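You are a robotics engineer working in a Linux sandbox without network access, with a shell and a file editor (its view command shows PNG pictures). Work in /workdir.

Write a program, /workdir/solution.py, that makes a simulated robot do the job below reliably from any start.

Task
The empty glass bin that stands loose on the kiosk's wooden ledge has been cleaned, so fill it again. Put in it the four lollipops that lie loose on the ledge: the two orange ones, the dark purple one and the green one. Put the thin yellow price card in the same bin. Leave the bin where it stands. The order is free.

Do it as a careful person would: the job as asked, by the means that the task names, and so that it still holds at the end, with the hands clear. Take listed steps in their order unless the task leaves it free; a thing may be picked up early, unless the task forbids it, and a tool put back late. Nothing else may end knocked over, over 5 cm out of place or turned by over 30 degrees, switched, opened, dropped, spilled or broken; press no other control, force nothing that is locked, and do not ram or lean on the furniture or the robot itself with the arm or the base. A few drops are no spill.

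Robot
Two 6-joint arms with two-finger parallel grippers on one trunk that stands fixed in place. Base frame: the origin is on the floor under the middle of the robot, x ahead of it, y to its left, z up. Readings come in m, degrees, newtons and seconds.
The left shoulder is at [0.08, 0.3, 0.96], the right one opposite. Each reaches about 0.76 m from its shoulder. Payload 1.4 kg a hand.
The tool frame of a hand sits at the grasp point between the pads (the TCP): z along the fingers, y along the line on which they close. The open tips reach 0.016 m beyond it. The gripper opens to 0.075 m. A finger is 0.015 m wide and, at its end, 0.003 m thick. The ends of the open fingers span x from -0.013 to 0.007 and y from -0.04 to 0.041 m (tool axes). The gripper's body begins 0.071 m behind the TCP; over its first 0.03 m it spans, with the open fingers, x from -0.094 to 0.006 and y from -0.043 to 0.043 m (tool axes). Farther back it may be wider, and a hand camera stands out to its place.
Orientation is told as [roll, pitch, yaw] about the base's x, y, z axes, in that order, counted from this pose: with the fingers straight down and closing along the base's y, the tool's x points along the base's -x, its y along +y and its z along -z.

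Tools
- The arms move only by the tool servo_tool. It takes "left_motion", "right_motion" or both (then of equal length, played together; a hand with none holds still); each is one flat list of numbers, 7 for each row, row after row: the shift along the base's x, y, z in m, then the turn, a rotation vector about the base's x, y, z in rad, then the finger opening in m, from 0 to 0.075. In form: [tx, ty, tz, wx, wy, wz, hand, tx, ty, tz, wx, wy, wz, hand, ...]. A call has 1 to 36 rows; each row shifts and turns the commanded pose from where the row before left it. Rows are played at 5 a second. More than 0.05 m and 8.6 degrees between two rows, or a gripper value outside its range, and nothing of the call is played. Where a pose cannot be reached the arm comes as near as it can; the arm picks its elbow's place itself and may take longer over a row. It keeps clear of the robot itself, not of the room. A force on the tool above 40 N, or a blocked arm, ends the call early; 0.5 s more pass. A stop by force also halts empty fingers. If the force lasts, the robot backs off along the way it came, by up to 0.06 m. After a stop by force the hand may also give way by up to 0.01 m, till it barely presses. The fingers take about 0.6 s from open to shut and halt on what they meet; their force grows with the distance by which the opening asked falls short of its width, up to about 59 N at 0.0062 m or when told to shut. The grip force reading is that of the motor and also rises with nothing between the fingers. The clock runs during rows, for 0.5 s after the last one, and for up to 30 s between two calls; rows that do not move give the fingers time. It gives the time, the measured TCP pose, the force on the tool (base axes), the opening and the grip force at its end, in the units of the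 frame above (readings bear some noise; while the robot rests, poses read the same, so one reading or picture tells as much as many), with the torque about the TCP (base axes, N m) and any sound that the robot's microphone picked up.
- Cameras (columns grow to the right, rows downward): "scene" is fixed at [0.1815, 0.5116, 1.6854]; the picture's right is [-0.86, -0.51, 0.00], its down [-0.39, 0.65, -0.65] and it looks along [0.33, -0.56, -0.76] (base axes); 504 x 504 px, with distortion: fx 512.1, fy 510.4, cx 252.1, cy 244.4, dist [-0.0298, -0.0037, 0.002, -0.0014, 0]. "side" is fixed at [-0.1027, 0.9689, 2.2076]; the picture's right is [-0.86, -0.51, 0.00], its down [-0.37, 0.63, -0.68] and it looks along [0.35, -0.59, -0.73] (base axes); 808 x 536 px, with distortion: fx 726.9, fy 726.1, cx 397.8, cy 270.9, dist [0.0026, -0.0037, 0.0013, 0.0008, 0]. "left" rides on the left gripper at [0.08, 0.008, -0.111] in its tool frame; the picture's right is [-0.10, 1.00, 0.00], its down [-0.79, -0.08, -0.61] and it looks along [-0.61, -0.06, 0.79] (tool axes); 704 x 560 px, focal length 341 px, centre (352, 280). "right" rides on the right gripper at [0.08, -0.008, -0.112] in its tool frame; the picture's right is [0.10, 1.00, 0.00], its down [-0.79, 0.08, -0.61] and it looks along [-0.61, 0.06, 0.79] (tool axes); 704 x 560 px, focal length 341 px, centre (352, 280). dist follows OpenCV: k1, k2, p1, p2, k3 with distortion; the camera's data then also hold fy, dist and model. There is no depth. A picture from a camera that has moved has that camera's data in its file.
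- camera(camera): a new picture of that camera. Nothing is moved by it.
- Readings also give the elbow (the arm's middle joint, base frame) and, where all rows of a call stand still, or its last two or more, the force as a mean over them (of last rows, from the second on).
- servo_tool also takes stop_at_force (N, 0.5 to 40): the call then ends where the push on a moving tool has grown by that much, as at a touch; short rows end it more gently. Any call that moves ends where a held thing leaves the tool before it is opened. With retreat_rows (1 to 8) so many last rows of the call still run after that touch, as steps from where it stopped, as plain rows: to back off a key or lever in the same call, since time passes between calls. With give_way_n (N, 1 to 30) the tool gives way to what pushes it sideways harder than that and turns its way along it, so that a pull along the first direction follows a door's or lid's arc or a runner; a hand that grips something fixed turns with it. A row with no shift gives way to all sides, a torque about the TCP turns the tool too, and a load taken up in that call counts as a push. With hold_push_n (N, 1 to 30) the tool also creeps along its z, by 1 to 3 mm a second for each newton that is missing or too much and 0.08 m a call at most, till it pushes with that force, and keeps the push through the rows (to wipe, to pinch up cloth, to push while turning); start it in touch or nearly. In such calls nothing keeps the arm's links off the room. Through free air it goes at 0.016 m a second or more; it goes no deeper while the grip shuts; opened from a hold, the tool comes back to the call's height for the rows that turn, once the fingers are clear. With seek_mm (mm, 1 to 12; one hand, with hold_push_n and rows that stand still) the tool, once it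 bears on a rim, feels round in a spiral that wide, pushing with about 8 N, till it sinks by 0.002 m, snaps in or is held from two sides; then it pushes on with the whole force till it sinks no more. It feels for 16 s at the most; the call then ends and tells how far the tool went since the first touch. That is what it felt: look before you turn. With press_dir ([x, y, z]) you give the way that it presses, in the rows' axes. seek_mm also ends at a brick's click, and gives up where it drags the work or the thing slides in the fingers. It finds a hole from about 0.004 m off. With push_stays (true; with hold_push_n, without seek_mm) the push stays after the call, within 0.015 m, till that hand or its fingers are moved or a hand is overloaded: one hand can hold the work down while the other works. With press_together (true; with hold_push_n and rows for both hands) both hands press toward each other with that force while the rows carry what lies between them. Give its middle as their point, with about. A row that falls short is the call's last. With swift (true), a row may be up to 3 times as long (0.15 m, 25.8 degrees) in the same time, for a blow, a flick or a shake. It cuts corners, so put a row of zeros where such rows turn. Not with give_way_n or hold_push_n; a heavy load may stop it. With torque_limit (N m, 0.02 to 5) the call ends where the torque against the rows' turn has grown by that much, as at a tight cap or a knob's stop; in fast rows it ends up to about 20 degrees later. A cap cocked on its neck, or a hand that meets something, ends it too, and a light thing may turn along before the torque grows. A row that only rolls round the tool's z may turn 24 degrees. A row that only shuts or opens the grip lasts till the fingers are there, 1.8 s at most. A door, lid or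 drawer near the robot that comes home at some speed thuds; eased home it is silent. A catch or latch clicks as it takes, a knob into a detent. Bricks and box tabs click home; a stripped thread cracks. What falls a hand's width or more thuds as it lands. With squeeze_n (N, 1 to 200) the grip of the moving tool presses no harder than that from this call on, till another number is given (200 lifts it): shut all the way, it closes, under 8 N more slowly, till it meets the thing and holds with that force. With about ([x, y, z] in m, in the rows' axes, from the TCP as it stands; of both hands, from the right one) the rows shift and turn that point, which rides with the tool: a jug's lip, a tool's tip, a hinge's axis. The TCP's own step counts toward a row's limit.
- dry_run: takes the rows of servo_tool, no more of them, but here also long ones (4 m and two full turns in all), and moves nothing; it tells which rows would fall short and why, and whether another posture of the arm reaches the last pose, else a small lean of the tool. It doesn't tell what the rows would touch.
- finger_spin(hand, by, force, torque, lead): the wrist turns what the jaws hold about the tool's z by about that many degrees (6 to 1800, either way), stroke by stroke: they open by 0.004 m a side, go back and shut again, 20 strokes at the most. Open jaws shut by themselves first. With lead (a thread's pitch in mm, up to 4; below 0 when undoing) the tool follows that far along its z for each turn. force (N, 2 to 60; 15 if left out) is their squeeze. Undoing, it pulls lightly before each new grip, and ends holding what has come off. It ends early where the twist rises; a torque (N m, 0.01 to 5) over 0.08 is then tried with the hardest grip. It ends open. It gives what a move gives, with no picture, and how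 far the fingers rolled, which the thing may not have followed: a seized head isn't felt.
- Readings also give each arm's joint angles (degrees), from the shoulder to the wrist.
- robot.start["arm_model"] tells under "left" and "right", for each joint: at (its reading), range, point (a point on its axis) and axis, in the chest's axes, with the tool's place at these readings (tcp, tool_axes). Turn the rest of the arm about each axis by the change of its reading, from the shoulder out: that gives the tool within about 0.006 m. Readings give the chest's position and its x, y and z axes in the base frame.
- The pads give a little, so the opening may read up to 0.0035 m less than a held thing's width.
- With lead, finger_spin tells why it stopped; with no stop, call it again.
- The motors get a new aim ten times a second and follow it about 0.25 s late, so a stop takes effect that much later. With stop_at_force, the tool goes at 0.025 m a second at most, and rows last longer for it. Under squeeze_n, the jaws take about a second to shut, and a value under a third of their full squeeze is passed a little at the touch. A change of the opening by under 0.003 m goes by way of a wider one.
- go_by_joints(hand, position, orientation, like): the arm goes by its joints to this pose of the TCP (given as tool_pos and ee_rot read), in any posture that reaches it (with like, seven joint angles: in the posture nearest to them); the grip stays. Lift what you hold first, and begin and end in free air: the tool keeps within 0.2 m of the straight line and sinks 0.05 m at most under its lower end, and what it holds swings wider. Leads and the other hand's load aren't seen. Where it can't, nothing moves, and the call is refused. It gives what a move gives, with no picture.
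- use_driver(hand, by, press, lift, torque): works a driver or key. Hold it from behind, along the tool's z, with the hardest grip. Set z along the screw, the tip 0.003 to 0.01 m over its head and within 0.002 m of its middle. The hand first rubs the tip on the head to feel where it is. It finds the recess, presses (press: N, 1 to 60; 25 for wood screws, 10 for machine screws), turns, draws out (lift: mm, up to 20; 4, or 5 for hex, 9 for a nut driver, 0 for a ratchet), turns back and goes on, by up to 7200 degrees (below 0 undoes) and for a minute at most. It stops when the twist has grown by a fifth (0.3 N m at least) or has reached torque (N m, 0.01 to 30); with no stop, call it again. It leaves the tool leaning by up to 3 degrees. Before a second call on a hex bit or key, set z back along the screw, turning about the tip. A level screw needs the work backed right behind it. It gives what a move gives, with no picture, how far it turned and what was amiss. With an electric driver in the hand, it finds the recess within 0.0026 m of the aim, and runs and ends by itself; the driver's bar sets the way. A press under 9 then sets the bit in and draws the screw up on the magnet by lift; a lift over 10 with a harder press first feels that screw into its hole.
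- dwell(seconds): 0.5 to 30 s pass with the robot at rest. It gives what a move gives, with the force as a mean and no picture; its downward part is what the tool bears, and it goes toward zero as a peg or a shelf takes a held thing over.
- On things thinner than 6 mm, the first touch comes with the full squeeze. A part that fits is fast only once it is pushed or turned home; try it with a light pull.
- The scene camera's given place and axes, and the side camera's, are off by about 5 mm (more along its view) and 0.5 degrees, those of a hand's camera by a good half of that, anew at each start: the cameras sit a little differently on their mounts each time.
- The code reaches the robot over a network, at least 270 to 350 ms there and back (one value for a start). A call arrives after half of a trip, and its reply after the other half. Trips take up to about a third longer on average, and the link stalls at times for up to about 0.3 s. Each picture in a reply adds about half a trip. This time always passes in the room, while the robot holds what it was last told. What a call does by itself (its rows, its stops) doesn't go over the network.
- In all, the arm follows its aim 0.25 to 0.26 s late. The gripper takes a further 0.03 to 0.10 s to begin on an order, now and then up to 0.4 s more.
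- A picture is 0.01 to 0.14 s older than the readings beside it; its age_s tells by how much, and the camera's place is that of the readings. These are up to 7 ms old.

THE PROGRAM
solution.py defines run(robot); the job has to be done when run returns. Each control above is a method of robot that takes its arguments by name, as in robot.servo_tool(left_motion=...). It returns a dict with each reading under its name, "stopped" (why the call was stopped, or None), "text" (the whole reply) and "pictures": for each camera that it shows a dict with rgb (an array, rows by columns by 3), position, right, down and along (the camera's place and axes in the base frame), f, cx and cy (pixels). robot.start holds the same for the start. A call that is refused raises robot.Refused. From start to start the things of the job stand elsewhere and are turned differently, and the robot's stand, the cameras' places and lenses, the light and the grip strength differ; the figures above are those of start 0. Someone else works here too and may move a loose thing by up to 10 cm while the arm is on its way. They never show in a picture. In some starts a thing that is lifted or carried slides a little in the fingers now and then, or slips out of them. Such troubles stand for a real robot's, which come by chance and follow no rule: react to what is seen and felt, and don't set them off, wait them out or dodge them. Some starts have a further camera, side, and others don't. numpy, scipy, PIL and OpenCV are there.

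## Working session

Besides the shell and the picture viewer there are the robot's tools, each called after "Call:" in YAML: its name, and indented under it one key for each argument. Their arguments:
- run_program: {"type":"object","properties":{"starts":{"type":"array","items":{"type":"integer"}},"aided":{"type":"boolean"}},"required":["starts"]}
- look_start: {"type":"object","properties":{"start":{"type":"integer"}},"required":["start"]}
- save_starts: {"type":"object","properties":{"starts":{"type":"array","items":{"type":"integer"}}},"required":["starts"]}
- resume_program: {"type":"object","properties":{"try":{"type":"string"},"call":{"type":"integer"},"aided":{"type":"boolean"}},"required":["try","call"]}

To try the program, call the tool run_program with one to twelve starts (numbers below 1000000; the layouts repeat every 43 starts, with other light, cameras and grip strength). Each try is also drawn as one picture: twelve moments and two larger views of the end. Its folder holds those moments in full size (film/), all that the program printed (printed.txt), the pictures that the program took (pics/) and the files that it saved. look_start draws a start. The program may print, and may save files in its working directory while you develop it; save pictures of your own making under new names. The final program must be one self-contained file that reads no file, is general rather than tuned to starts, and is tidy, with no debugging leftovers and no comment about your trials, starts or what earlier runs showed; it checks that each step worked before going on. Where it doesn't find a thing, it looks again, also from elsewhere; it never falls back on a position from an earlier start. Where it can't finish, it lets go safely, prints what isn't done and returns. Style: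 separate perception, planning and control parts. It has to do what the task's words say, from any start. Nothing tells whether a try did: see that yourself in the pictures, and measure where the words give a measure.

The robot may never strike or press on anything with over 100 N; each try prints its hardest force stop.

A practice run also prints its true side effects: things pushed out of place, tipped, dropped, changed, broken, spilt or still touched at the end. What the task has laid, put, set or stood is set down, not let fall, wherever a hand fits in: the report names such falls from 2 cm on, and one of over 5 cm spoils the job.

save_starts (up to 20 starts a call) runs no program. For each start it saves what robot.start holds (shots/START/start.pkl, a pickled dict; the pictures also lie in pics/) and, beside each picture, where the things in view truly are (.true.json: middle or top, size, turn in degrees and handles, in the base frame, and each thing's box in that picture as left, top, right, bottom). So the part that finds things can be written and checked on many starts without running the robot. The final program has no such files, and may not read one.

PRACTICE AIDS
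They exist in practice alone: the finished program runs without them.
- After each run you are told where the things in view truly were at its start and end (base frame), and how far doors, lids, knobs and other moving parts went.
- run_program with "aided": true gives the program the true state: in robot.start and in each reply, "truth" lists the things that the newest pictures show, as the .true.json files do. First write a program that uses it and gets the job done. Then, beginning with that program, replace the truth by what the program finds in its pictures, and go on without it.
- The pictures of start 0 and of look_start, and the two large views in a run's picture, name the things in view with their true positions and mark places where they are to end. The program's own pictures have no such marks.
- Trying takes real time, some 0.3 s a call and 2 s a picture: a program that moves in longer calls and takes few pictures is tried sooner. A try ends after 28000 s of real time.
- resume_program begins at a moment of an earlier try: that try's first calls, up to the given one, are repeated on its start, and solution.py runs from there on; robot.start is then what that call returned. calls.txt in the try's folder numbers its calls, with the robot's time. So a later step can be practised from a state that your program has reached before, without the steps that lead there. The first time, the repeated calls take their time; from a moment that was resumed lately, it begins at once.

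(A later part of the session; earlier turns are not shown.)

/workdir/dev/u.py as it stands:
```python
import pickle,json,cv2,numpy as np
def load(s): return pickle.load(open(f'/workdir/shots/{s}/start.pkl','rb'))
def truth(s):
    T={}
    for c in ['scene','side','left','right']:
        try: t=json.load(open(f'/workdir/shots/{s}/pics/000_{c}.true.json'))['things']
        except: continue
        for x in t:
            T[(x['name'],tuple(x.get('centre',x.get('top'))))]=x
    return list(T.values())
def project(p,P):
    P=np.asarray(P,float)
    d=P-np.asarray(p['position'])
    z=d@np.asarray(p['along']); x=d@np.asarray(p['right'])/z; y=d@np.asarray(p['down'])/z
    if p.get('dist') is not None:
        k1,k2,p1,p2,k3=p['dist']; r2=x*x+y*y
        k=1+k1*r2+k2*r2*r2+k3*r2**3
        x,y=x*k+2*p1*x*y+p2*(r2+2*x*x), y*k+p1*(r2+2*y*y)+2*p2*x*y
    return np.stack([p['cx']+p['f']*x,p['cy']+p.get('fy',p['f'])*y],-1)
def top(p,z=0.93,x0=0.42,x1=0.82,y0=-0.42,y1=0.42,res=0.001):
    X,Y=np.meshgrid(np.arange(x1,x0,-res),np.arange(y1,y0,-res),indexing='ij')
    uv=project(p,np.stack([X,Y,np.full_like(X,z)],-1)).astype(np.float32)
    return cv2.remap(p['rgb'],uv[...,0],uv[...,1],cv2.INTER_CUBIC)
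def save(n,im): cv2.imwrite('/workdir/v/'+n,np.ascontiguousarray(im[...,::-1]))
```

View /workdir/v/a.png

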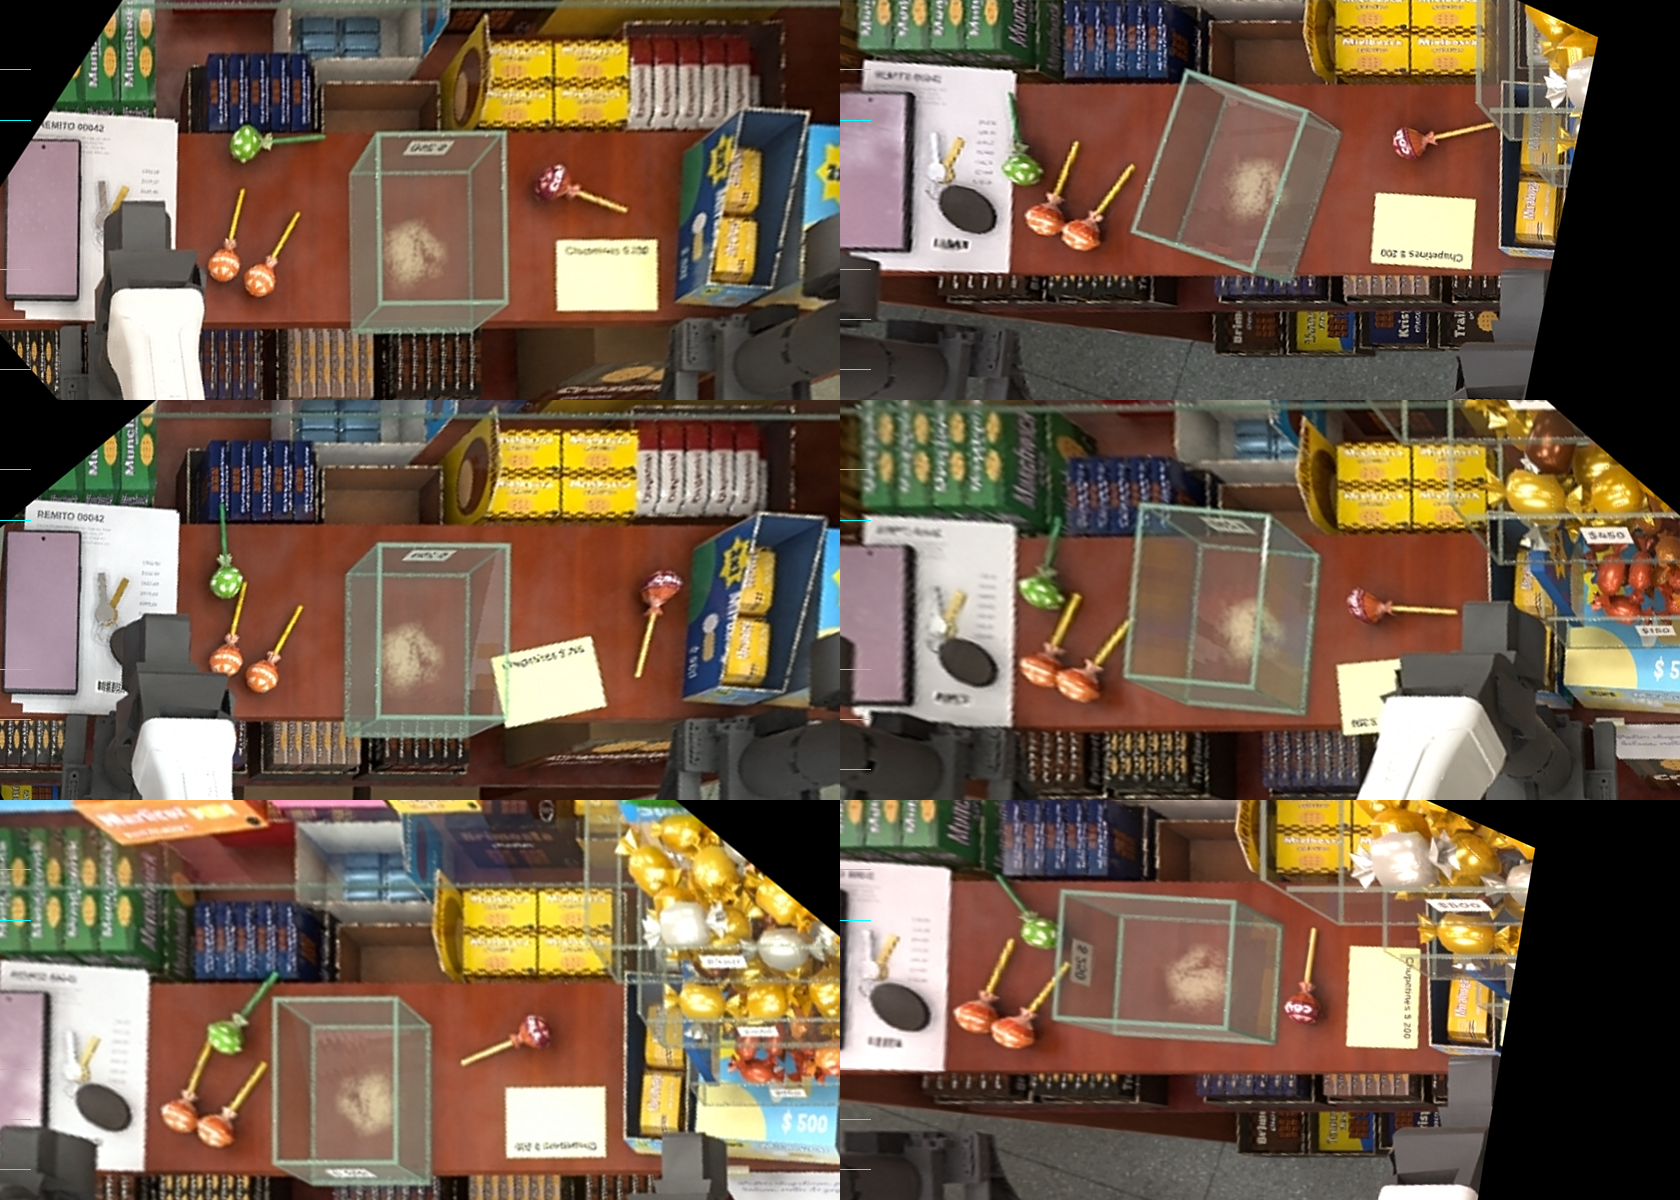

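```bash
cd /workdir/dev; cat > kin.py <<'E'
import numpy as np
from scipy.spatial.transform import Rotation as Rot
def rv(v): return Rot.from_rotvec(v).as_matrix()
R0=np.diag([-1.,1,-1])
def rpy(a): return Rot.from_euler('xyz',a,degrees=True).as_matrix()@R0
def ori(az,tilt,roll=0):
    return rv([0,0,np.radians(az)])@rv([0,-np.radians(tilt),0])@R0@rv([0,0,np.radians(roll)])
class Arm:
    def __init__(s,start,side):
        m=start['arm_model'][side]; k=[0,1,3,4,5,6]; s.k=k
        c=np.array(start['chest position'])
        s.at=np.radians(np.array(m['at'])[k]); s.rng=np.radians(np.array(m['range'])[k])
        s.pt=np.array(m['point'])[k]+c; s.ax=np.array(m['axis'])[k]; s.ax/=np.linalg.norm(s.ax,axis=1)[:,None]
        s.tcp=np.array(m['tcp'])+c; s.R=np.array(m['tool_axes']).T
    def fk(s,q):
        R=np.eye(3); t=np.zeros(3); P=[];A=[]
        for i in range(6):
            P.append(R@s.pt[i]+t); A.append(R@s.ax[i])
            r=rv(s.ax[i]*(q[i]-s.at[i]))
            t=t+R@(s.pt[i]-r@s.pt[i]); R=R@r
        return R@s.tcp+t,R@s.R,np.array(P),np.array(A)
    def ik(s,p,R,q=None):
        q=s.at.copy() if q is None else q.copy()
        for it in range(100):
            pp,RR,P,A=s.fk(q)
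            e=np.r_[p-pp,0.2*Rot.from_matrix(R@RR.T).as_rotvec()]
            if np.linalg.norm(e)<1e-4: break
            J=np.vstack([np.cross(A,pp-P).T,0.2*A.T])
            dq=J.T@np.linalg.solve(J@J.T+1e-5*np.eye(6),e)
            q=np.clip(q+dq*min(1,0.3/np.abs(dq).max()),s.rng[:,0],s.rng[:,1])
        return q,np.linalg.norm(e)
E
python - <<'E'
from u import *; from kin import *
d=load(0); a=Arm(d,'left')
print(rpy(d['right_ee_rot']).round(4).T)
for tilt in [0,15,25,35,45,55,65,90]:
    best=None
    for x in np.arange(0.4,0.9,0.005):
        q,e=a.ik(np.array([x,0.3,0.95]),ori(0,tilt))
        if e<1e-3: best=(x-0.06,np.degrees(q).round())
    print(tilt,best)
im=d['pictures']['scene']; 
ims=[]
for s,c in [(1,'scene'),(5,'scene'),(8,'scene'),(9,'scene')]:
    d=load(s); p=d['pictures'][c]
    h='right' if s!=8 else 'left'
    if s==5: h='left'
    uv=project(p,[d[h+'_tool_pos'],d['pictures'][h]['position']])
    c0=uv[0].astype(int)
    big=cv2.resize(p['rgb'],None,fx=3,fy=3,interpolation=cv2.INTER_CUBIC)
    for u in uv: cv2.circle(big,tuple((u*3).astype(int)),4,(255,0,0),-1)
    big=cv2.copyMakeBorder(big,400,400,400,400,0)
    ims.append(big[c0[1]*3+400-330:c0[1]*3+400+120,c0[0]*3+400-225:c0[0]*3+400+225])
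save('a.png',np.hstack(ims))
E
```

```text
[[-0.9999 -0.007   0.014 ]
 [-0.0069  1.      0.0035]
 [-0.014   0.0034 -0.9999]]
0 (np.float64(0.4150000000000001), array([ 0., 46., 46., 87., 90.,  0.]))
15 (np.float64(0.5000000000000002), array([ 0., 61., 18., 86., 90.,  0.]))
25 (np.float64(0.5450000000000002), array([ 0., 61., 20., 74., 90.,  0.]))
35 (np.float64(0.5900000000000003), array([ 0., 60., 25., 60., 90.,  0.]))
45 (np.float64(0.6350000000000002), array([ 0., 62., 27., 46., 90.,  0.]))
55 (np.float64(0.6800000000000004), array([ 0., 68., 22., 36., 90.,  0.]))
65 (np.float64(0.7150000000000003), array([ 0., 69., 27., 19., 90.,  0.]))
90 (np.float64(0.7750000000000004), array([  0.,  84.,  19., -13.,  90.,   0.]))
```

View /workdir/v/a.png

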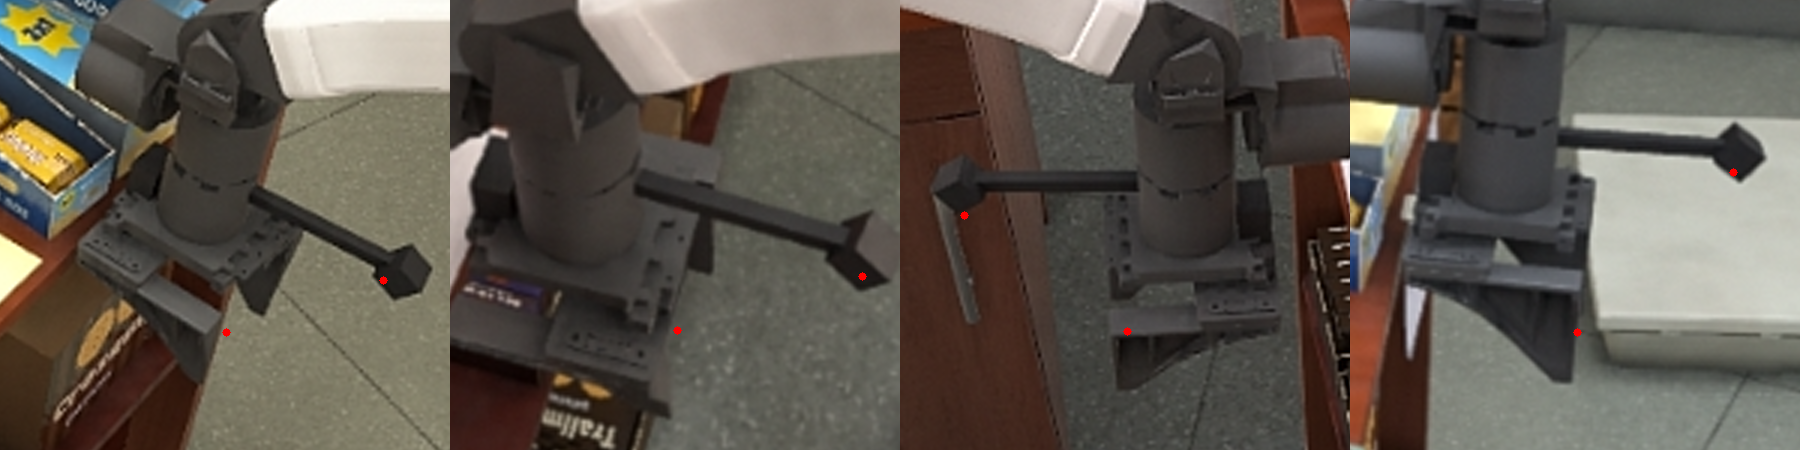

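```bash
cd /workdir; cat > dev/base.py <<'E'
import numpy as np, pickle, cv2
from scipy.spatial.transform import Rotation as Rot
def rv(v): return Rot.from_rotvec(v).as_matrix()
R0=np.diag([-1.,1,-1])
def rpy(a): return Rot.from_euler('xyz',a,degrees=True).as_matrix()@R0
def ori(az,tilt,roll=0):
    return rv([0,0,np.radians(az)])@rv([0,-np.radians(tilt),0])@R0@rv([0,0,np.radians(roll)])
class B:
    def __init__(s,robot):
        s.r=robot; s.last=robot.start; s.log=[]
        s.cmd={h:s.pose(h) for h in('left','right')}; s.op={h:s.last[h+'_opening'] for h in('left','right')}
    def pose(s,h): return np.array(s.last[h+'_tool_pos']),rpy(s.last[h+'_ee_rot'])
    def note(s,r,tag):
        if 'left_tool_pos' in r: s.last=r
        s.log.append((tag,r,{h:s.cmd[h] for h in s.cmd})); return r
    def go(s,tg,step=0.03,hold=2,**kw):
        n=1
        for h,(p,R,o) in tg.items():
            p0,Ra=s.cmd[h]
            n=max(n,int(np.ceil(np.linalg.norm(p-p0)/step)),int(np.ceil(np.linalg.norm(Rot.from_matrix(R@Ra.T).as_rotvec())/0.12)))
        a={}
        for h,(p,R,o) in tg.items():
            p0,Ra=s.cmd[h]; s.op[h]=o
            row=list((np.array(p)-p0)/n)+list(Rot.from_matrix(R@Ra.T).as_rotvec()/n)+[o]
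            a[h+'_motion']=[float(x) for x in row*n+[0,0,0,0,0,0,o]*hold]
            s.cmd[h]=(np.array(p,float),R)
        r=s.note(s.r.servo_tool(**a,**kw),'go')
        for h in tg:
            p,R=s.pose(h)
            print('t',r['time_s'],h,'cmd',s.cmd[h][0].round(4),'err mm',((p-s.cmd[h][0])*1e3).round(1),'deg',np.degrees(Rot.from_matrix(R@s.cmd[h][1].T).as_rotvec()).round(1),'F',r[h+'_contact_force'],'op',r[h+'_opening'],r[h+'_grip_force'],r['stopped'],list(r.get('pictures',{})))
        return r
    def cam(s,*cs):
        for c in cs: r=s.note(s.r.camera(camera=c),c)
        return r
    def save(s): pickle.dump(s.log,open('log.pkl','wb'))
E
cat > dev/e1.py <<'E'
def run(robot):
    b=B(robot); A=np.array
    r=b.go({'left':(A([0.33,0.3,1.0]),ori(0,0),0.075),'right':(A([0.33,-0.3,1.0]),ori(0,0),0.075)})
    print(r['text']); print(r.keys())
    b.go({'left':(A([0.33,0.3,1.15]),ori(0,20),0.075),'right':(A([0.33,-0.3,1.15]),ori(0,20),0.075)})
    r=b.cam('scene','side','left','right'); print(r['text'],r.keys())
    b.go({'left':(A([0.47,0.15,1.12]),ori(-15,25),0.075),'right':(A([0.47,-0.17,1.12]),ori(15,25),0.075)})
    b.cam('scene','left','right')
    b.go({'left':(A([0.52,0.17,1.04]),ori(-15,35),0.075),'right':(A([0.52,-0.17,1.04]),ori(15,35),0.075)})
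    b.cam('scene','left','right')
    b.go({'left':(A([0.52,0.17,1.04]),ori(-15,35),0.0),'right':(A([0.52,-0.17,1.04]),ori(15,35),0.03)},hold=5)
    b.cam('left','right')
    b.go({'left':(A([0.33,0.2,1.12]),ori(-20,20),0.075),'right':(A([0.33,-0.2,1.12]),ori(20,20),0.075)})
    b.go({'left':(A([0.33,0.12,1.12]),ori(-90,35),0.075),'right':(A([0.36,-0.06,1.12]),ori(0,30),0.075)})
    b.cam('left')
    b.go({'left':(A([0.33,0.12,1.12]),ori(-90,35),0.075),'right':(A([0.36,-0.06,1.12]),ori(0,30,90),0.075)})
    b.cam('left')
    b.go({'left':(A([0.33,0.12,1.12]),ori(-90,35),0.075),'right':(A([0.36,-0.06,1.12]),ori(0,30,90),0.02)},hold=5)
    b.cam('left')
    b.save()
E
cat dev/base.py dev/e1.py > solution.py
```

```text
(no output)
```

Call:
run_program:
  starts: [1]
  aided: true

```text
start 1: the program ran to its end; ended at 32 s after 24 calls; force stops 0; side effects: none; picture: runs/004_start1/film.png
truly, at the start (base frame, m): price card middle [0.545, -0.185, 0.931], turned -90.0 degrees; $ 250 glass bin top [0.568, 0.011, 0.934], turned 90.0 degrees; lollipop middle [0.565, 0.148, 0.939], turned -30.0 degrees; lollipop middle [0.584, 0.191, 0.939], turned -15.0 degrees; lollipop middle [0.621, -0.156, 0.939], turned -104.0 degrees; dotted lollipop middle [0.676, 0.144, 0.939], turned -80.0 degrees; taped note middle [0.497, -0.425, 0.878]; key fob middle [0.567, 0.291, 0.936], turned -125.0 degrees; chocolate wafer middle [0.557, -0.287, 0.957], turned -4.0 degrees; delivery note middle [0.602, 0.319, 0.93]; blue wafer carton middle [0.59, -0.289, 0.964], turned -94.0 degrees; brass door key middle [0.608, 0.308, 0.932], turned to -0.0 degrees (shut -35.0, open 100.0); delivery note middle [0.608, 0.326, 0.931]; steel door key middle [0.61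, 0.317, 0.934], turned to 0.0 degrees (shut -35.0, open 100.0); sealed wafer carton middle [0.582, -0.399, 0.958], turned -94.0 degrees; mobile phone middle [0.6, 0.378, 0.935], turned -91.0 degrees
truly, at the end (base frame, m): price card middle [0.545, -0.185, 0.931], turned -90.0 degrees; $ 250 glass bin top [0.568, 0.011, 0.934], turned 90.0 degrees; lollipop middle [0.565, 0.148, 0.939], turned -30.0 degrees; lollipop middle [0.584, 0.191, 0.939], turned -15.0 degrees; lollipop middle [0.621, -0.156, 0.939], turned -104.0 degrees; dotted lollipop middle [0.676, 0.144, 0.939], turned -80.0 degrees; glass bin middle [0.568, 0.011, 0.962], turned 90.0 degrees; key fob middle [0.567, 0.291, 0.936], turned -125.0 degrees; chocolate wafer middle [0.557, -0.287, 0.957], turned -4.0 degrees; chocolate wafer middle [0.557, -0.287, 0.941], turned -4.0 degrees; blue wafer carton middle [0.59, -0.289, 0.964], turned -94.0 degrees; brass door key middle [0.608, 0.308, 0.932], turned to -0.0 degrees (shut -35.0, open 100.0); delivery note middle [0.602, 0.319, 0.93]; chocolate wafer middle [0.624, -0.291, 0.957], turned -4.0 degrees; steel door key middle [0.61, 0.317, 0.934], turned to 0.0 degrees (shut -35.0, open 100.0); chocolate wafer middle [0.623, -0.291, 0.941], turned -4.0 degrees
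truly, parts that move: brass door key turns from -35 (shut) to 100 (open) degrees: -0 at the start, -0 to -0 on the way, -0 at the end; steel door key turns from -35 (shut) to 100 (open) degrees: 0 at the start, 0 to 0 on the way, 0 at the end
e_rot', 'left_contact_force', 'left_mean force', 'left_moment', 'left_opening', 'left_grip_force', 'left_joint angles', 'left_elbow', 'right_tool_pos', 'right_ee_rot', 'right_contact_force', 'right_mean force', 'right_moment', 'right_opening', 'right_grip_force', 'right_joint angles', 'right_elbow', "left joints allow a turn about the tool's z of", "right joints allow a turn about the tool's z of", 'chest position', 'chest axes', 'truth', 'pictures'])
t 3.7 left cmd [0.33 0.3  1.15] err mm [ -0.4   0.3 -81.9] deg [-0.1 10.5 -0.1] F [-0.2, -1.3, -2.1] op 0.0751 0.1 None []
t 3.7 right cmd [ 0.33 -0.3   1.15] err mm [  0.7  -1.4 -84.8] deg [ 0.1 11.   0. ] F [-0.3, 0.2, -2.2] op 0.075 0.0 None []
taken dict_keys(['stopped', 'text', 'taken', 'truth', 'pictures'])
t 8.4 left cmd [0.47 0.15 1.12] err mm [-16.   15.9 -73.1] deg [2.1 9.5 1.7] F [-1.3, 0.9, -0.5] op 0.0751 0.1 None []
t 8.4 right cmd [ 0.47 -0.17  1.12] err mm [ -1.9   0.8 -83. ] deg [-2.3  9.6 -0.3] F [-10.4, -4.2, -7.4] op 0.075 0.2 None []
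t 12.2 left cmd [0.52 0.17 1.04] err mm [-15.   14.3 -79.7] deg [ 2.5 10.4  1.5] F [4.1, -1.7, 0.6] op 0.0751 0.0 None []
t 12.2 right cmd [ 0.52 -0.17  1.04] err mm [  0.3   1.4 -85.2] deg [-2.9 10.7 -0.2] F [4.9, 2.5, 1.5] op 0.075 0.0 None []
t 16.5 left cmd [0.52 0.17 1.04] err mm [-15.1  14.1 -79.6] deg [ 2.5 10.4  1.4] F [3.7, -1.7, 1.1] op 0.0001 44.7 None []
t 16.5 right cmd [ 0.52 -0.17  1.04] err mm [  0.3   0.6 -85.7] deg [-2.8 10.8 -0.3] F [2.6, 1.0, -0.4] op 0.0294 0.1 None []
t 20.3 left cmd [0.33 0.2  1.12] err mm [-13.6  14.1 -73.3] deg [3.2 9.1 1.5] F [0.3, 0.8, -1.3] op 0.0751 0.0 None []
t 20.3 right cmd [ 0.33 -0.2   1.12] err mm [  1.4  -1.1 -84.9] deg [-3.6  9.7 -0. ] F [-0.1, -1.5, -0.7] op 0.0751 0.0 None []
t 23.8 left cmd [0.33 0.12 1.12] err mm [-13.9  14.8 -75.2] deg [10.2  0.5  2. ] F [-2.8, 1.4, -3.0] op 0.0751 0.0 None []
t 23.8 right cmd [ 0.36 -0.06  1.12] err mm [ -1.   -1.7 -79.8] deg [ 0.4 10.5  0.4] F [-3.3, -2.9, -3.3] op 0.0751 0.0 None []
t 28.0 left cmd [0.33 0.12 1.12] err mm [-13.8  14.6 -75.1] deg [10.1  0.4  1.9] F [-3.0, 1.5, -1.8] op 0.0751 0.1 None []
t 28.0 right cmd [ 0.36 -0.06  1.12] err mm [  1.3  -1.1 -82.7] deg [7.1 0.7 8.4] F [5.1, 1.7, 3.2] op 0.0751 0.0 None []
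t 31.1 left cmd [0.33 0.12 1.12] err mm [-13.8  14.5 -75. ] deg [10.1  0.4  1.9] F [-1.9, 1.6, -3.2] op 0.0751 0.2 None []
t 31.1 right cmd [ 0.36 -0.06  1.12] err mm [  0.4  -2.1 -83.3] deg [7.2 0.7 8.3] F [1.3, 0.4, 0.3] op 0.0204 0.0 None []
```

```bash
cd /workdir/runs/004_start1; ls . pics film; head -50 printed.txt; cat calls.txt | cut -c1-200; python - <<'E'
import pickle
L=pickle.load(open('log.pkl','rb'))
print(L[1][1]['text'])
print(L[2][1]['truth'][:3])
E
```

```text
.:
calls.txt
film
film.png
log.pkl
pics
printed.txt
solution.py

film:
00_0s.png
01_4s.png
02_4s.png
03_9s.png
04_9s.png
05_13s.png
06_13s.png
07_20s.png
08_20s.png
09_28s.png
10_28s.png
11_32s.png

pics:
000_left.json
000_left.png
000_right.json
000_right.png
000_scene.json
000_scene.png
000_side.json
000_side.png
003_scene.json
003_scene.png
004_side.json
004_side.png
005_left.json
005_left.png
006_right.json
006_right.png
008_scene.json
008_scene.png
009_left.json
009_left.png
010_right.json
010_right.png
012_scene.json
012_scene.png
013_left.json
013_left.png
014_right.json
014_right.png
016_left.json
016_left.png
017_right.json
017_right.png
021_left.json
021_left.png
024_left.json
024_left.png
026_left.json
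026_left.png
t 2.2 left cmd [0.33 0.3  1.  ] err mm [ 0.  -1.5 -5.9] deg [-0.2  1.1 -0.2] F [0.4, -2.1, -2.2] op 0.0751 0.1 None []
t 2.2 right cmd [ 0.33 -0.3   1.  ] err mm [-0.5 -0.8 -3.7] deg [ 0.2  0.8 -0. ] F [-0.4, 0.3, -1.8] op 0.075 0.1 None []
time_s: 2.2
left_tool_pos: [0.33, 0.2985, 0.9941]
left_ee_rot: [-0.2, 1.1, -0.2]
left_contact_force: [0.4, -2.1, -2.2]
left_mean force: [0.01, -0.65, -2.55]
left_moment: [-0.01, -0.07, -0.02]
left_opening: 0.0751
left_grip_force: 0.1
left_joint angles: [0.2, 10.2, 0.0, 90.4, 80.4, 89.8, 0.0]
left_elbow: [0.1237, 0.299, 1.2231]
right_tool_pos: [0.3295, -0.3008, 0.9963]
right_ee_rot: [0.2, 0.8, 0.0]
right_contact_force: [-0.4, 0.3, -1.8]
right_mean force: [-0.2, -0.15, -2.29]
right_moment: [0.03, -0.05, 0.02]
right_opening: 0.075
right_grip_force: 0.1
right_joint angles: [-0.3, 9.8, 0.0, 90.4, 80.6, 89.8, -0.2]
right_elbow: [0.1253, -0.3004, 1.2204]
left joints allow a turn about the tool's z of: [120.0, -120.0]
right joints allow a turn about the tool's z of: [120.0, -120.0]
chest position: [-0.0, -0.0001, 0.96]
chest axes: [[1.0, 0.0, 0.0], [0.0, 1.0, 0.0], [0.0, 0.0, 1.0]]
dict_keys(['stopped', 'text', 'time_s', 'left_tool_pos', 'left_ee_rot', 'left_contact_force', 'left_mean force', 'left_moment', 'left_opening', 'left_grip_force', 'left_joint angles', 'left_elbow', 'right_tool_pos', 'right_ee_rot', 'right_contact_force', 'right_mean force', 'right_moment', 'right_opening', 'right_grip_force', 'right_joint angles', 'right_elbow', "left joints allow a turn about the tool's z of", "right joints allow a turn about the tool's z of", 'chest position', 'chest axes', 'truth', 'pictures'])
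t 3.7 left cmd [0.33 0.3  1.15] err mm [ -0.4   0.3 -81.9] deg [-0.1 10.5 -0.1] F [-0.2, -1.3, -2.1] op 0.0751 0.1 None []
t 3.7 right cmd [ 0.33 -0.3   1.15] err mm [  0.7  -1.4 -84.8] deg [ 0.1 11.   0. ] F [-0.3, 0.2, -2.2] op 0.075 0.0 None []
taken dict_keys(['stopped', 'text', 'taken', 'truth', 'pictures'])
t 8.4 left cmd [0.47 0.15 1.12] err mm [-16.   15.9 -73.1] deg [2.1 9.5 1.7] F [-1.3, 0.9, -0.5] op 0.0751 0.1 None []
t 8.4 right cmd [ 0.47 -0.17  1.12] err mm [ -1.9   0.8 -83. ] deg [-2.3  9.6 -0.3] F [-10.4, -4.2, -7.4] op 0.075 0.2 None []
t 12.2 left cmd [0.52 0.17 1.04] err mm [-15.   14.3 -79.7] deg [ 2.5 10.4  1.5] F [4.1, -1.7, 0.6] op 0.0751 0.0 None []
t 12.2 right cmd [ 0.52 -0.17  1.04] err mm [  0.3   1.4 -85.2] deg [-2.9 10.7 -0.2] F [4.9, 2.5, 1.5] op 0.075 0.0 None []
t 16.5 left cmd [0.52 0.17 1.04] err mm [-15.1  14.1 -79.6] deg [ 2.5 10.4  1.4] F [3.7, -1.7, 1.1] op 0.0001 44.7 None []
t 16.5 right cmd [ 0.52 -0.17  1.04] err mm [  0.3   0.6 -85.7] deg [-2.8 10.8 -0.3] F [2.6, 1.0, -0.4] op 0.0294 0.1 None []
t 20.3 left cmd [0.33 0.2  1.12] err mm [-13.6  14.1 -73.3] deg [3.2 9.1 1.5] F [0.3, 0.8, -1.3] op 0.0751 0.0 None []
t 20.3 right cmd [ 0.33 -0.2   1.12] err mm [  1.4  -1.1 -84.9] deg [-3.6  9.7 -0. ] F [-0.1, -1.5, -0.7] op 0.0751 0.0 None []
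t 23.8 left cmd [0.33 0.12 1.12] err mm [-13.9  14.8 -75.2] deg [10.2  0.5  2. ] F [-2.8, 1.4, -3.0] op 0.0751 0.0 None []
t 23.8 right cmd [ 0.36 -0.06  1.12] err mm [ -1.   -1.7 -79.8] deg [ 0.4 10.5  0.4] F [-3.3, -2.9, -3.3] op 0.0751 0.0 None []
t 28.0 left cmd [0.33 0.12 1.12] err mm [-13.8  14.6 -75.1] deg [10.1  0.4  1.9] F [-3.0, 1.5, -1.8] op 0.0751 0.1 None []
t 28.0 right cmd [ 0.36 -0.06  1.12] err mm [  1.3  -1.1 -82.7] deg [7.1 0.7 8.4] F [5.1, 1.7, 3.2] op 0.0751 0.0 None []
t 31.1 left cmd [0.33 0.12 1.12] err mm [-13.8  14.5 -75. ] deg [10.1  0.4  1.9] F [-1.9, 1.6, -3.2] op 0.0751 0.2 None []
t 31.1 right cmd [ 0.36 -0.06  1.12] err mm [  0.4  -2.1 -83.3] deg [7.2 0.7 8.3] F [1.3, 0.4, 0.3] op 0.0204 0.0 None []
1 2.2 s servo_tool
2 3.7 s servo_tool
3 4.1 s camera
4 4.7 s camera
5 5.2 s camera
6 5.8 s camera
7 8.4 s servo_tool
8 8.8 s camera
9 9.4 s camera
10 9.9 s camera
11 12.2 s servo_tool
12 12.6 s camera
13 13.1 s camera
14 13.6 s camera
15 16.5 s servo_tool
16 16.9 s camera
17 17.4 s camera
18 20.3 s servo_tool
19 23.8 s servo_tool
20 24.1 s camera
21 28.0 s servo_tool
22 28.3 s camera
23 31.1 s servo_tool
24 31.5 s camera
time_s: 3.7
left_tool_pos: [0.3296, 0.3003, 1.0681]
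left_ee_rot: [-0.1, -9.5, -0.1]
left_contact_force: [-0.2, -1.3, -2.1]
left_moment: [0.0, -0.03, 0.03]
left_opening: 0.0751
left_grip_force: 0.1
left_joint angles: [-0.1, 3.7, 0.0, 79.4, 87.4, 89.9, -0.2]
left_elbow: [0.0973, 0.3023, 1.2216]
left hand out of reach, approached as far as the arm can: row 3 (row 3: joint 4 at its end (1 is at the shoulder); short by 0.016 m and 2.0 degrees)
right_tool_pos: [0.3307, -0.3014, 1.0652]
right_ee_rot: [0.1, -9.0, 0.0]
right_contact_force: [-0.3, 0.2, -2.2]
right_moment: [0.05, -0.05, 0.01]
right_opening: 0.075
right_grip_force: 0.0
right_joint angles: [-0.3, 4.2, 0.0, 79.6, 87.2, 89.8, -0.3]
right_elbow: [0.1013, -0.3023, 1.2258]
right hand out of reach, approached as far as the arm can: row 3 (row 3: joint 4 at its end (1 is at the shoulder); short by 0.021 m and 2.0 degrees)
left joints allow a turn about the tool's z of: [120.0, -120.0]
right joints allow a turn about the tool's z of: [120.0, -120.0]
chest position: [-0.0, -0.0001, 0.96]
chest axes: [[1.0, 0.0, 0.0], [0.0, 1.0, 0.0], [0.0, 0.0, 1.0]]
[{'name': 'price card', 'centre': [0.545, -0.185, 0.931], 'size': [0.1, 0.07, 0.001], 'yaw': -90.0, 'tilt': 0, 'foot_top_z': [0.93, 0.931]}, {'name': '$ 250 glass bin', 'top': [0.568, 0.011, 0.934], 'size': [0.11, 0.15], 'yaw': 90.0}, {'name': 'lollipop', 'centre': [0.565, 0.148, 0.939], 'size': [0.1, 0.029, 0.029], 'yaw': -30.0, 'tilt': 8, 'foot_top_z': [0.918, 0.96]}]
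```

View /workdir/runs/004_start1/film.png

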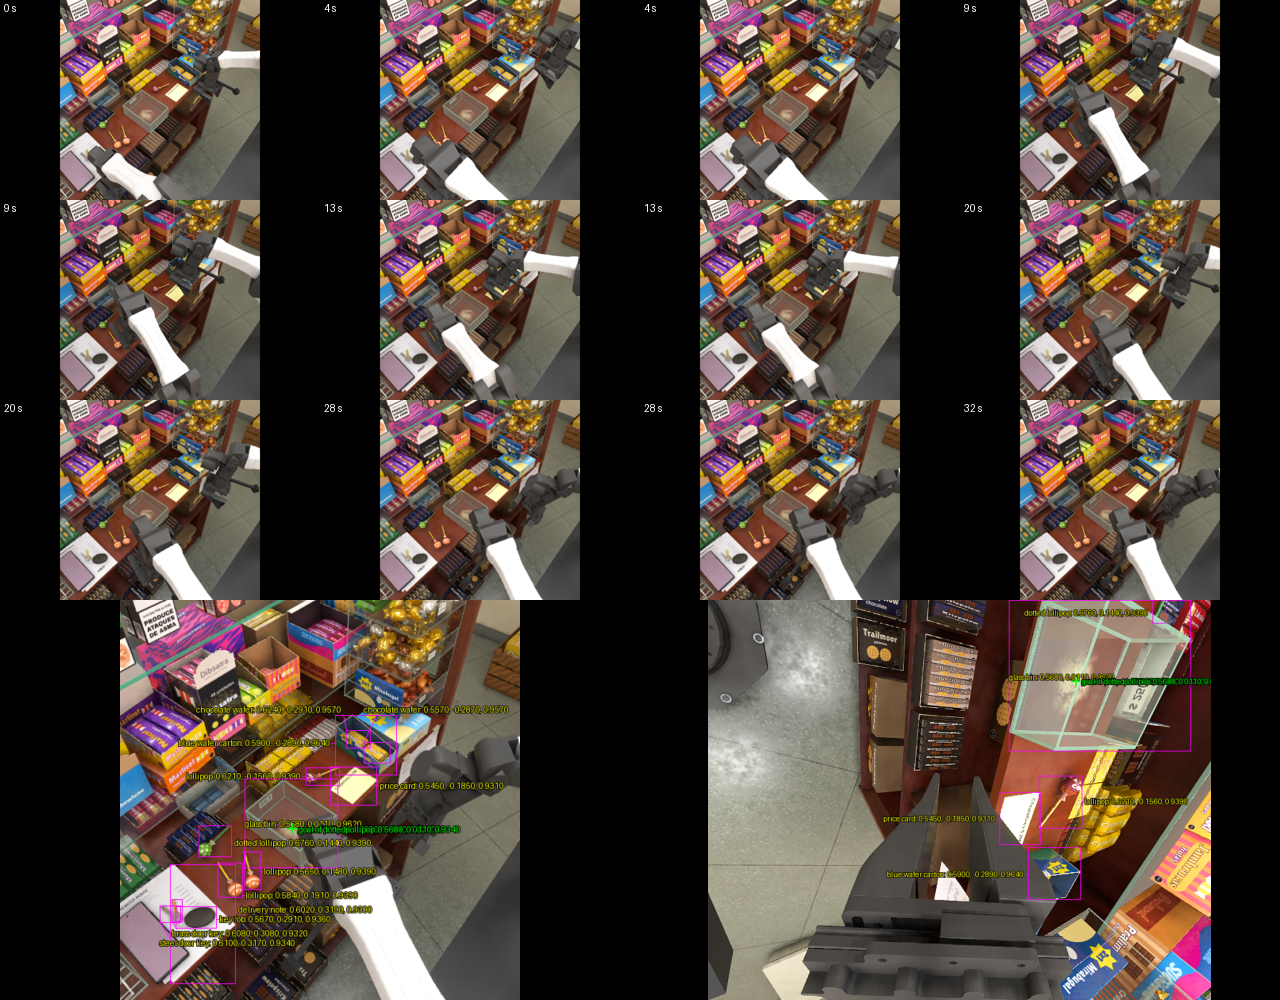

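```bash
cd /workdir/runs/004_start1/pics; python - <<'E'
import cv2,numpy as np
n=['009_left','010_right','013_left','014_right','021_left','024_left']
im=[cv2.imread(x+'.png') for x in n]
cv2.imwrite('/workdir/v/a.png',np.vstack([np.hstack(im[i*2:i*2+2]) for i in range(3)]))
E
python - <<'E'
import pickle
L=pickle.load(open('../log.pkl','rb'))
seen={}
for t,r,c in L:
    for x in r.get('truth',[]):
        seen[x['name']]=x
for k,v in seen.items(): print(v)
E
```

```text
{'name': 'price card', 'centre': [0.545, -0.185, 0.931], 'size': [0.1, 0.07, 0.001], 'yaw': -90.0, 'tilt': 0, 'foot_top_z': [0.93, 0.931]}
{'name': '$ 250 glass bin', 'top': [0.568, 0.011, 0.934], 'size': [0.11, 0.15], 'yaw': 90.0}
{'name': 'lollipop', 'centre': [0.621, -0.156, 0.939], 'size': [0.1, 0.029, 0.029], 'yaw': -104.0, 'tilt': 8, 'foot_top_z': [0.918, 0.96]}
{'name': 'dotted lollipop', 'centre': [0.676, 0.144, 0.939], 'size': [0.1, 0.029, 0.029], 'yaw': -80.0, 'tilt': 8, 'foot_top_z': [0.918, 0.96]}
{'name': 'chocolate wafer', 'centre': [0.623, -0.291, 0.941], 'size': [0.065, 0.04, 0.016], 'yaw': -4.0, 'tilt': 0, 'foot_top_z': [0.933, 0.949]}
{'name': 'key fob', 'centre': [0.567, 0.291, 0.936], 'size': [0.078, 0.04, 0.011], 'yaw': -125.0, 'tilt': 0, 'foot_top_z': [0.93, 0.942]}
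{'name': 'taped note', 'centre': [0.497, -0.425, 0.878], 'corners': [[0.499, -0.52, 0.895], [0.499, -0.33, 0.887], [0.496, -0.33, 0.828], [0.49, -0.52, 0.829]], 'top_z': 0.928}
{'name': 'wrapped toffee', 'centre': [0.587, -0.392, 1.038], 'size': [0.05, 0.022, 0.016], 'yaw': -108.0, 'tilt': 0, 'foot_top_z': [1.03, 1.046]}
{'name': 'blue wafer carton', 'centre': [0.59, -0.289, 0.964], 'size': [0.062, 0.15, 0.068], 'yaw': -94.0, 'tilt': 0, 'foot_top_z': [0.93, 0.998]}
{'name': 'sealed wafer carton', 'centre': [0.582, -0.399, 0.958], 'size': [0.135, 0.145, 0.056], 'yaw': -94.0, 'tilt': 0, 'foot_top_z': [0.93, 0.986]}
{'name': 'delivery note', 'centre': [0.602, 0.319, 0.93], 'corners': [[0.704, 0.39, 0.93], [0.504, 0.396, 0.93], [0.5, 0.248, 0.931], [0.7, 0.242, 0.93]], 'top_z': 0.931}
{'name': 'wrapped bonbon', 'centre': [0.561, -0.379, 1.166], 'size': [0.056, 0.029, 0.023], 'yaw': 179.0, 'tilt': 0, 'foot_top_z': [1.155, 1.178]}
{'name': 'glass bin', 'centre': [0.568, 0.011, 0.962], 'size': [0.12, 0.16, 0.065], 'yaw': 90.0, 'tilt': 0, 'foot_top_z': [0.93, 0.995]}
{'name': 'chocolate slab', 'centre': [0.612, -0.356, 1.072], 'size': [0.135, 0.011, 0.085], 'yaw': 180.0, 'tilt': 0, 'foot_top_z': [1.03, 1.115]}
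{'name': 'brass door key', 'centre': [0.608, 0.308, 0.932], 'moves': 'turns', 'axis': [0.0, 0.0, 1.0], 'pivot': [0.594, 0.315, 0.931], 'now': -0.0, 'shut_open': [-35.0, 100.0]}
{'name': 'steel door key', 'centre': [0.61, 0.317, 0.934], 'moves': 'turns', 'axis': [0.0, 0.0, 1.0], 'pivot': [0.594, 0.315, 0.933], 'now': 0.0, 'shut_open': [-35.0, 100.0]}
```

View /workdir/v/a.png

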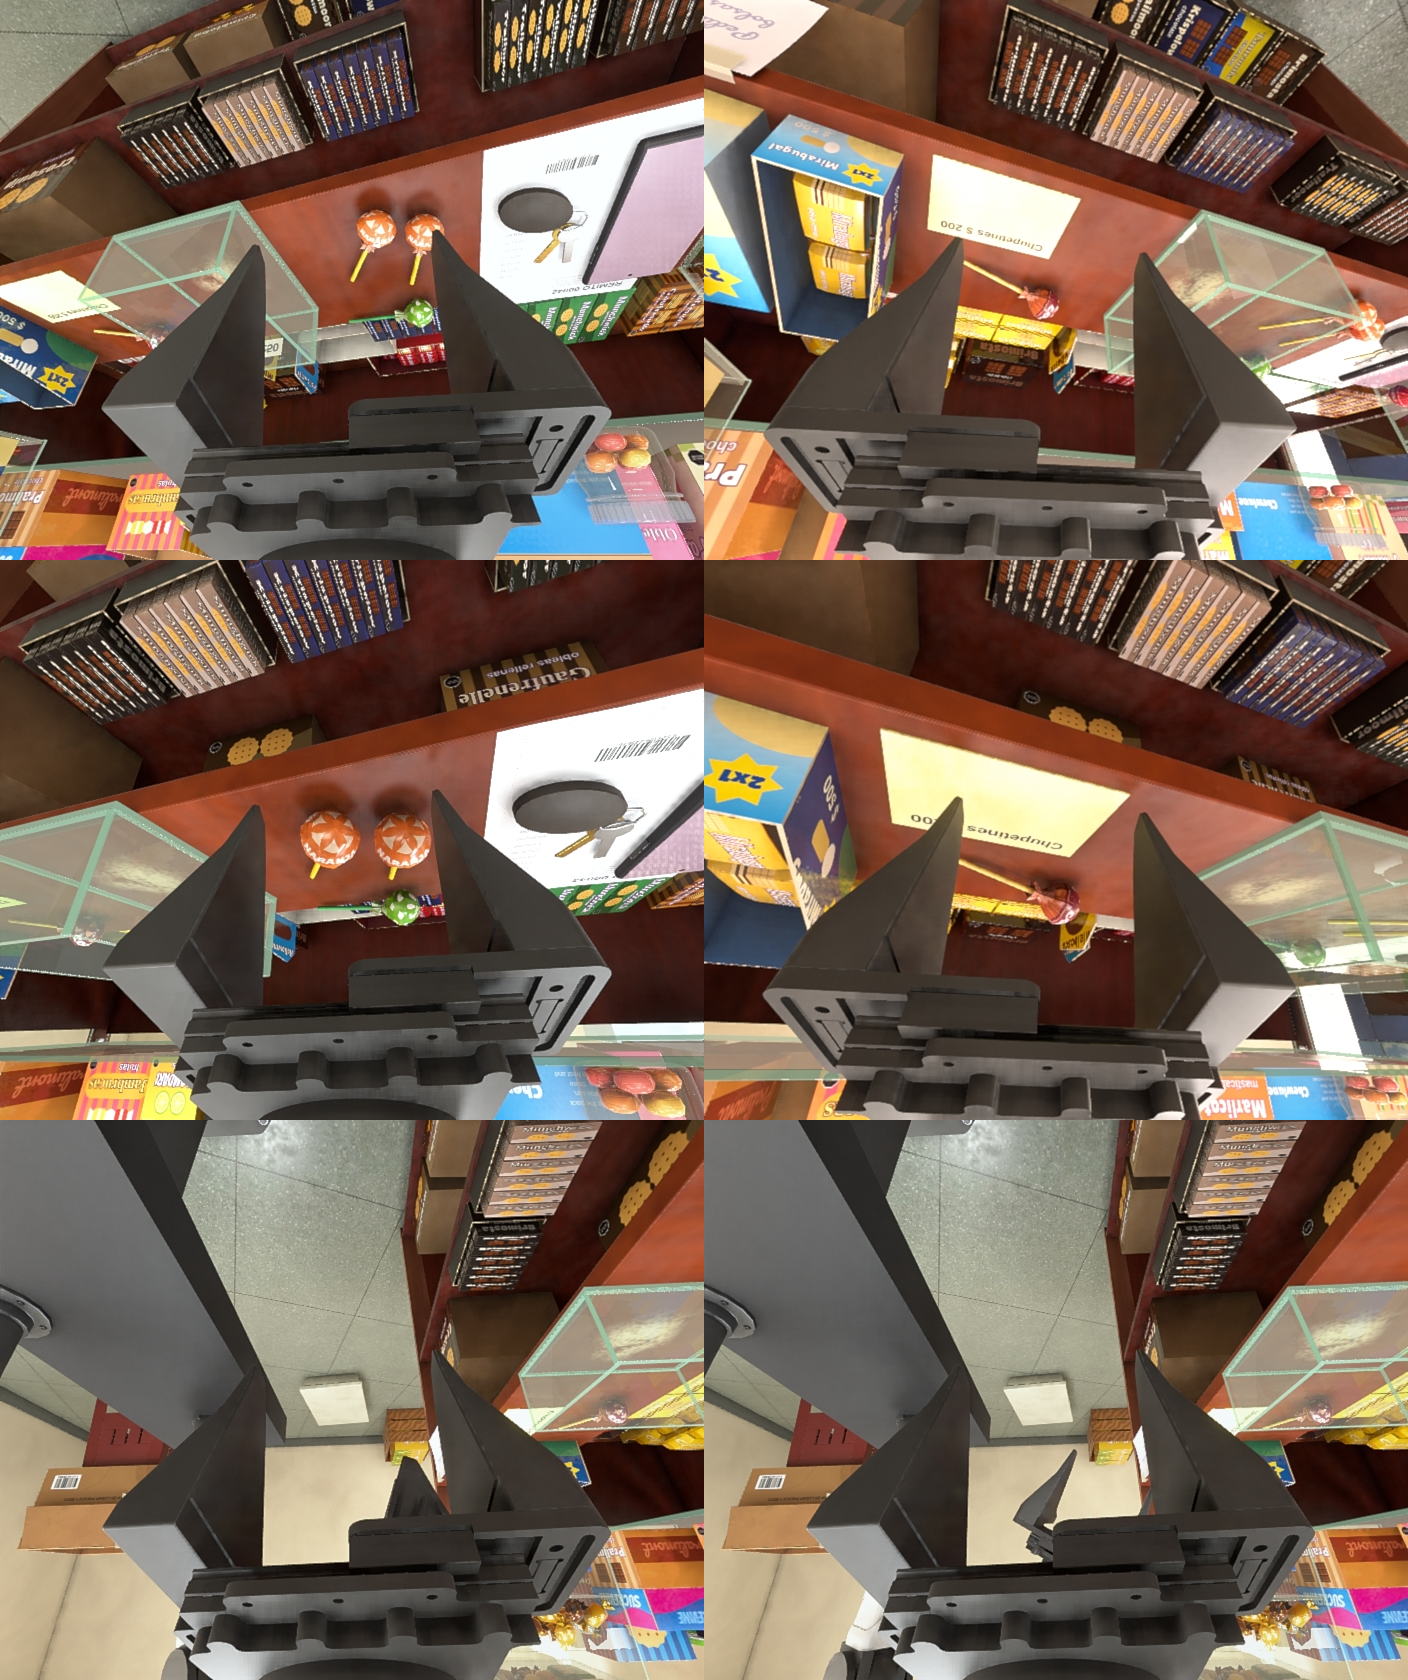

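```bash
cd /workdir/dev; cat >> u.py <<'E'
def box_edges(c,sx,sy,z0,z1,yaw):
    a=np.radians(yaw); R=np.array([[np.cos(a),-np.sin(a)],[np.sin(a),np.cos(a)]])
    q=np.array([[1,1],[-1,1],[-1,-1],[1,-1]])*[sx/2,sy/2]@R.T+np.array(c[:2])
    lo=np.c_[q,np.full(4,z0)]; hi=np.c_[q,np.full(4,z1)]
    return [(lo[i],lo[(i+1)%4]) for i in range(4)]+[(hi[i],hi[(i+1)%4]) for i in range(4)]+[(lo[i],hi[i]) for i in range(4)]
def draw_edges(im,p,E,col,k=1,off=(0,0)):
    for a,b in E:
        P=np.linspace(a,b,12)
        if ((P-p['position'])@p['along']).min()<0.01: continue
        uv=(project(p,P)-off+0.5)*k-0.5
        cv2.polylines(im,[(uv*16).astype(np.int32)],False,col,1,cv2.LINE_AA,4)
def runlog(d): return pickle.load(open(f'/workdir/runs/{d}/log.pkl','rb'))
E
python - <<'E'
from u import *
L=runlog('004_start1')
pics=[(t,r['pictures'][t]) for t,r,c in L if t!='go']
ims=[]
for i in [2,3,5,6]:
    t,p=pics[i]; im=p['rgb'].copy()
    draw_edges(im,p,box_edges([0.568,0.011],0.12,0.16,0.93,0.995,90),(255,0,255))
    draw_edges(im,p,box_edges([0.545,-0.185],0.1,0.07,0.93,0.931,90),(0,0,255))
    draw_edges(im,p,[(np.array([0.5,-0.4,0.93]),np.array([0.5,0.4,0.93]))],(0,255,255))
    ims.append(im)
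save('a.png',np.vstack([np.hstack(ims[:2]),np.hstack(ims[2:])]))
a=cv2.resize(pics[6][1]['rgb'][190:400,380:700],None,fx=3,fy=3,interpolation=cv2.INTER_CUBIC)
b=cv2.resize(pics[0][1]['rgb'][190:400,50:370],None,fx=3,fy=3,interpolation=cv2.INTER_CUBIC)
save('b.png',np.hstack([a,b]))
E
```

```text
(no output)
```

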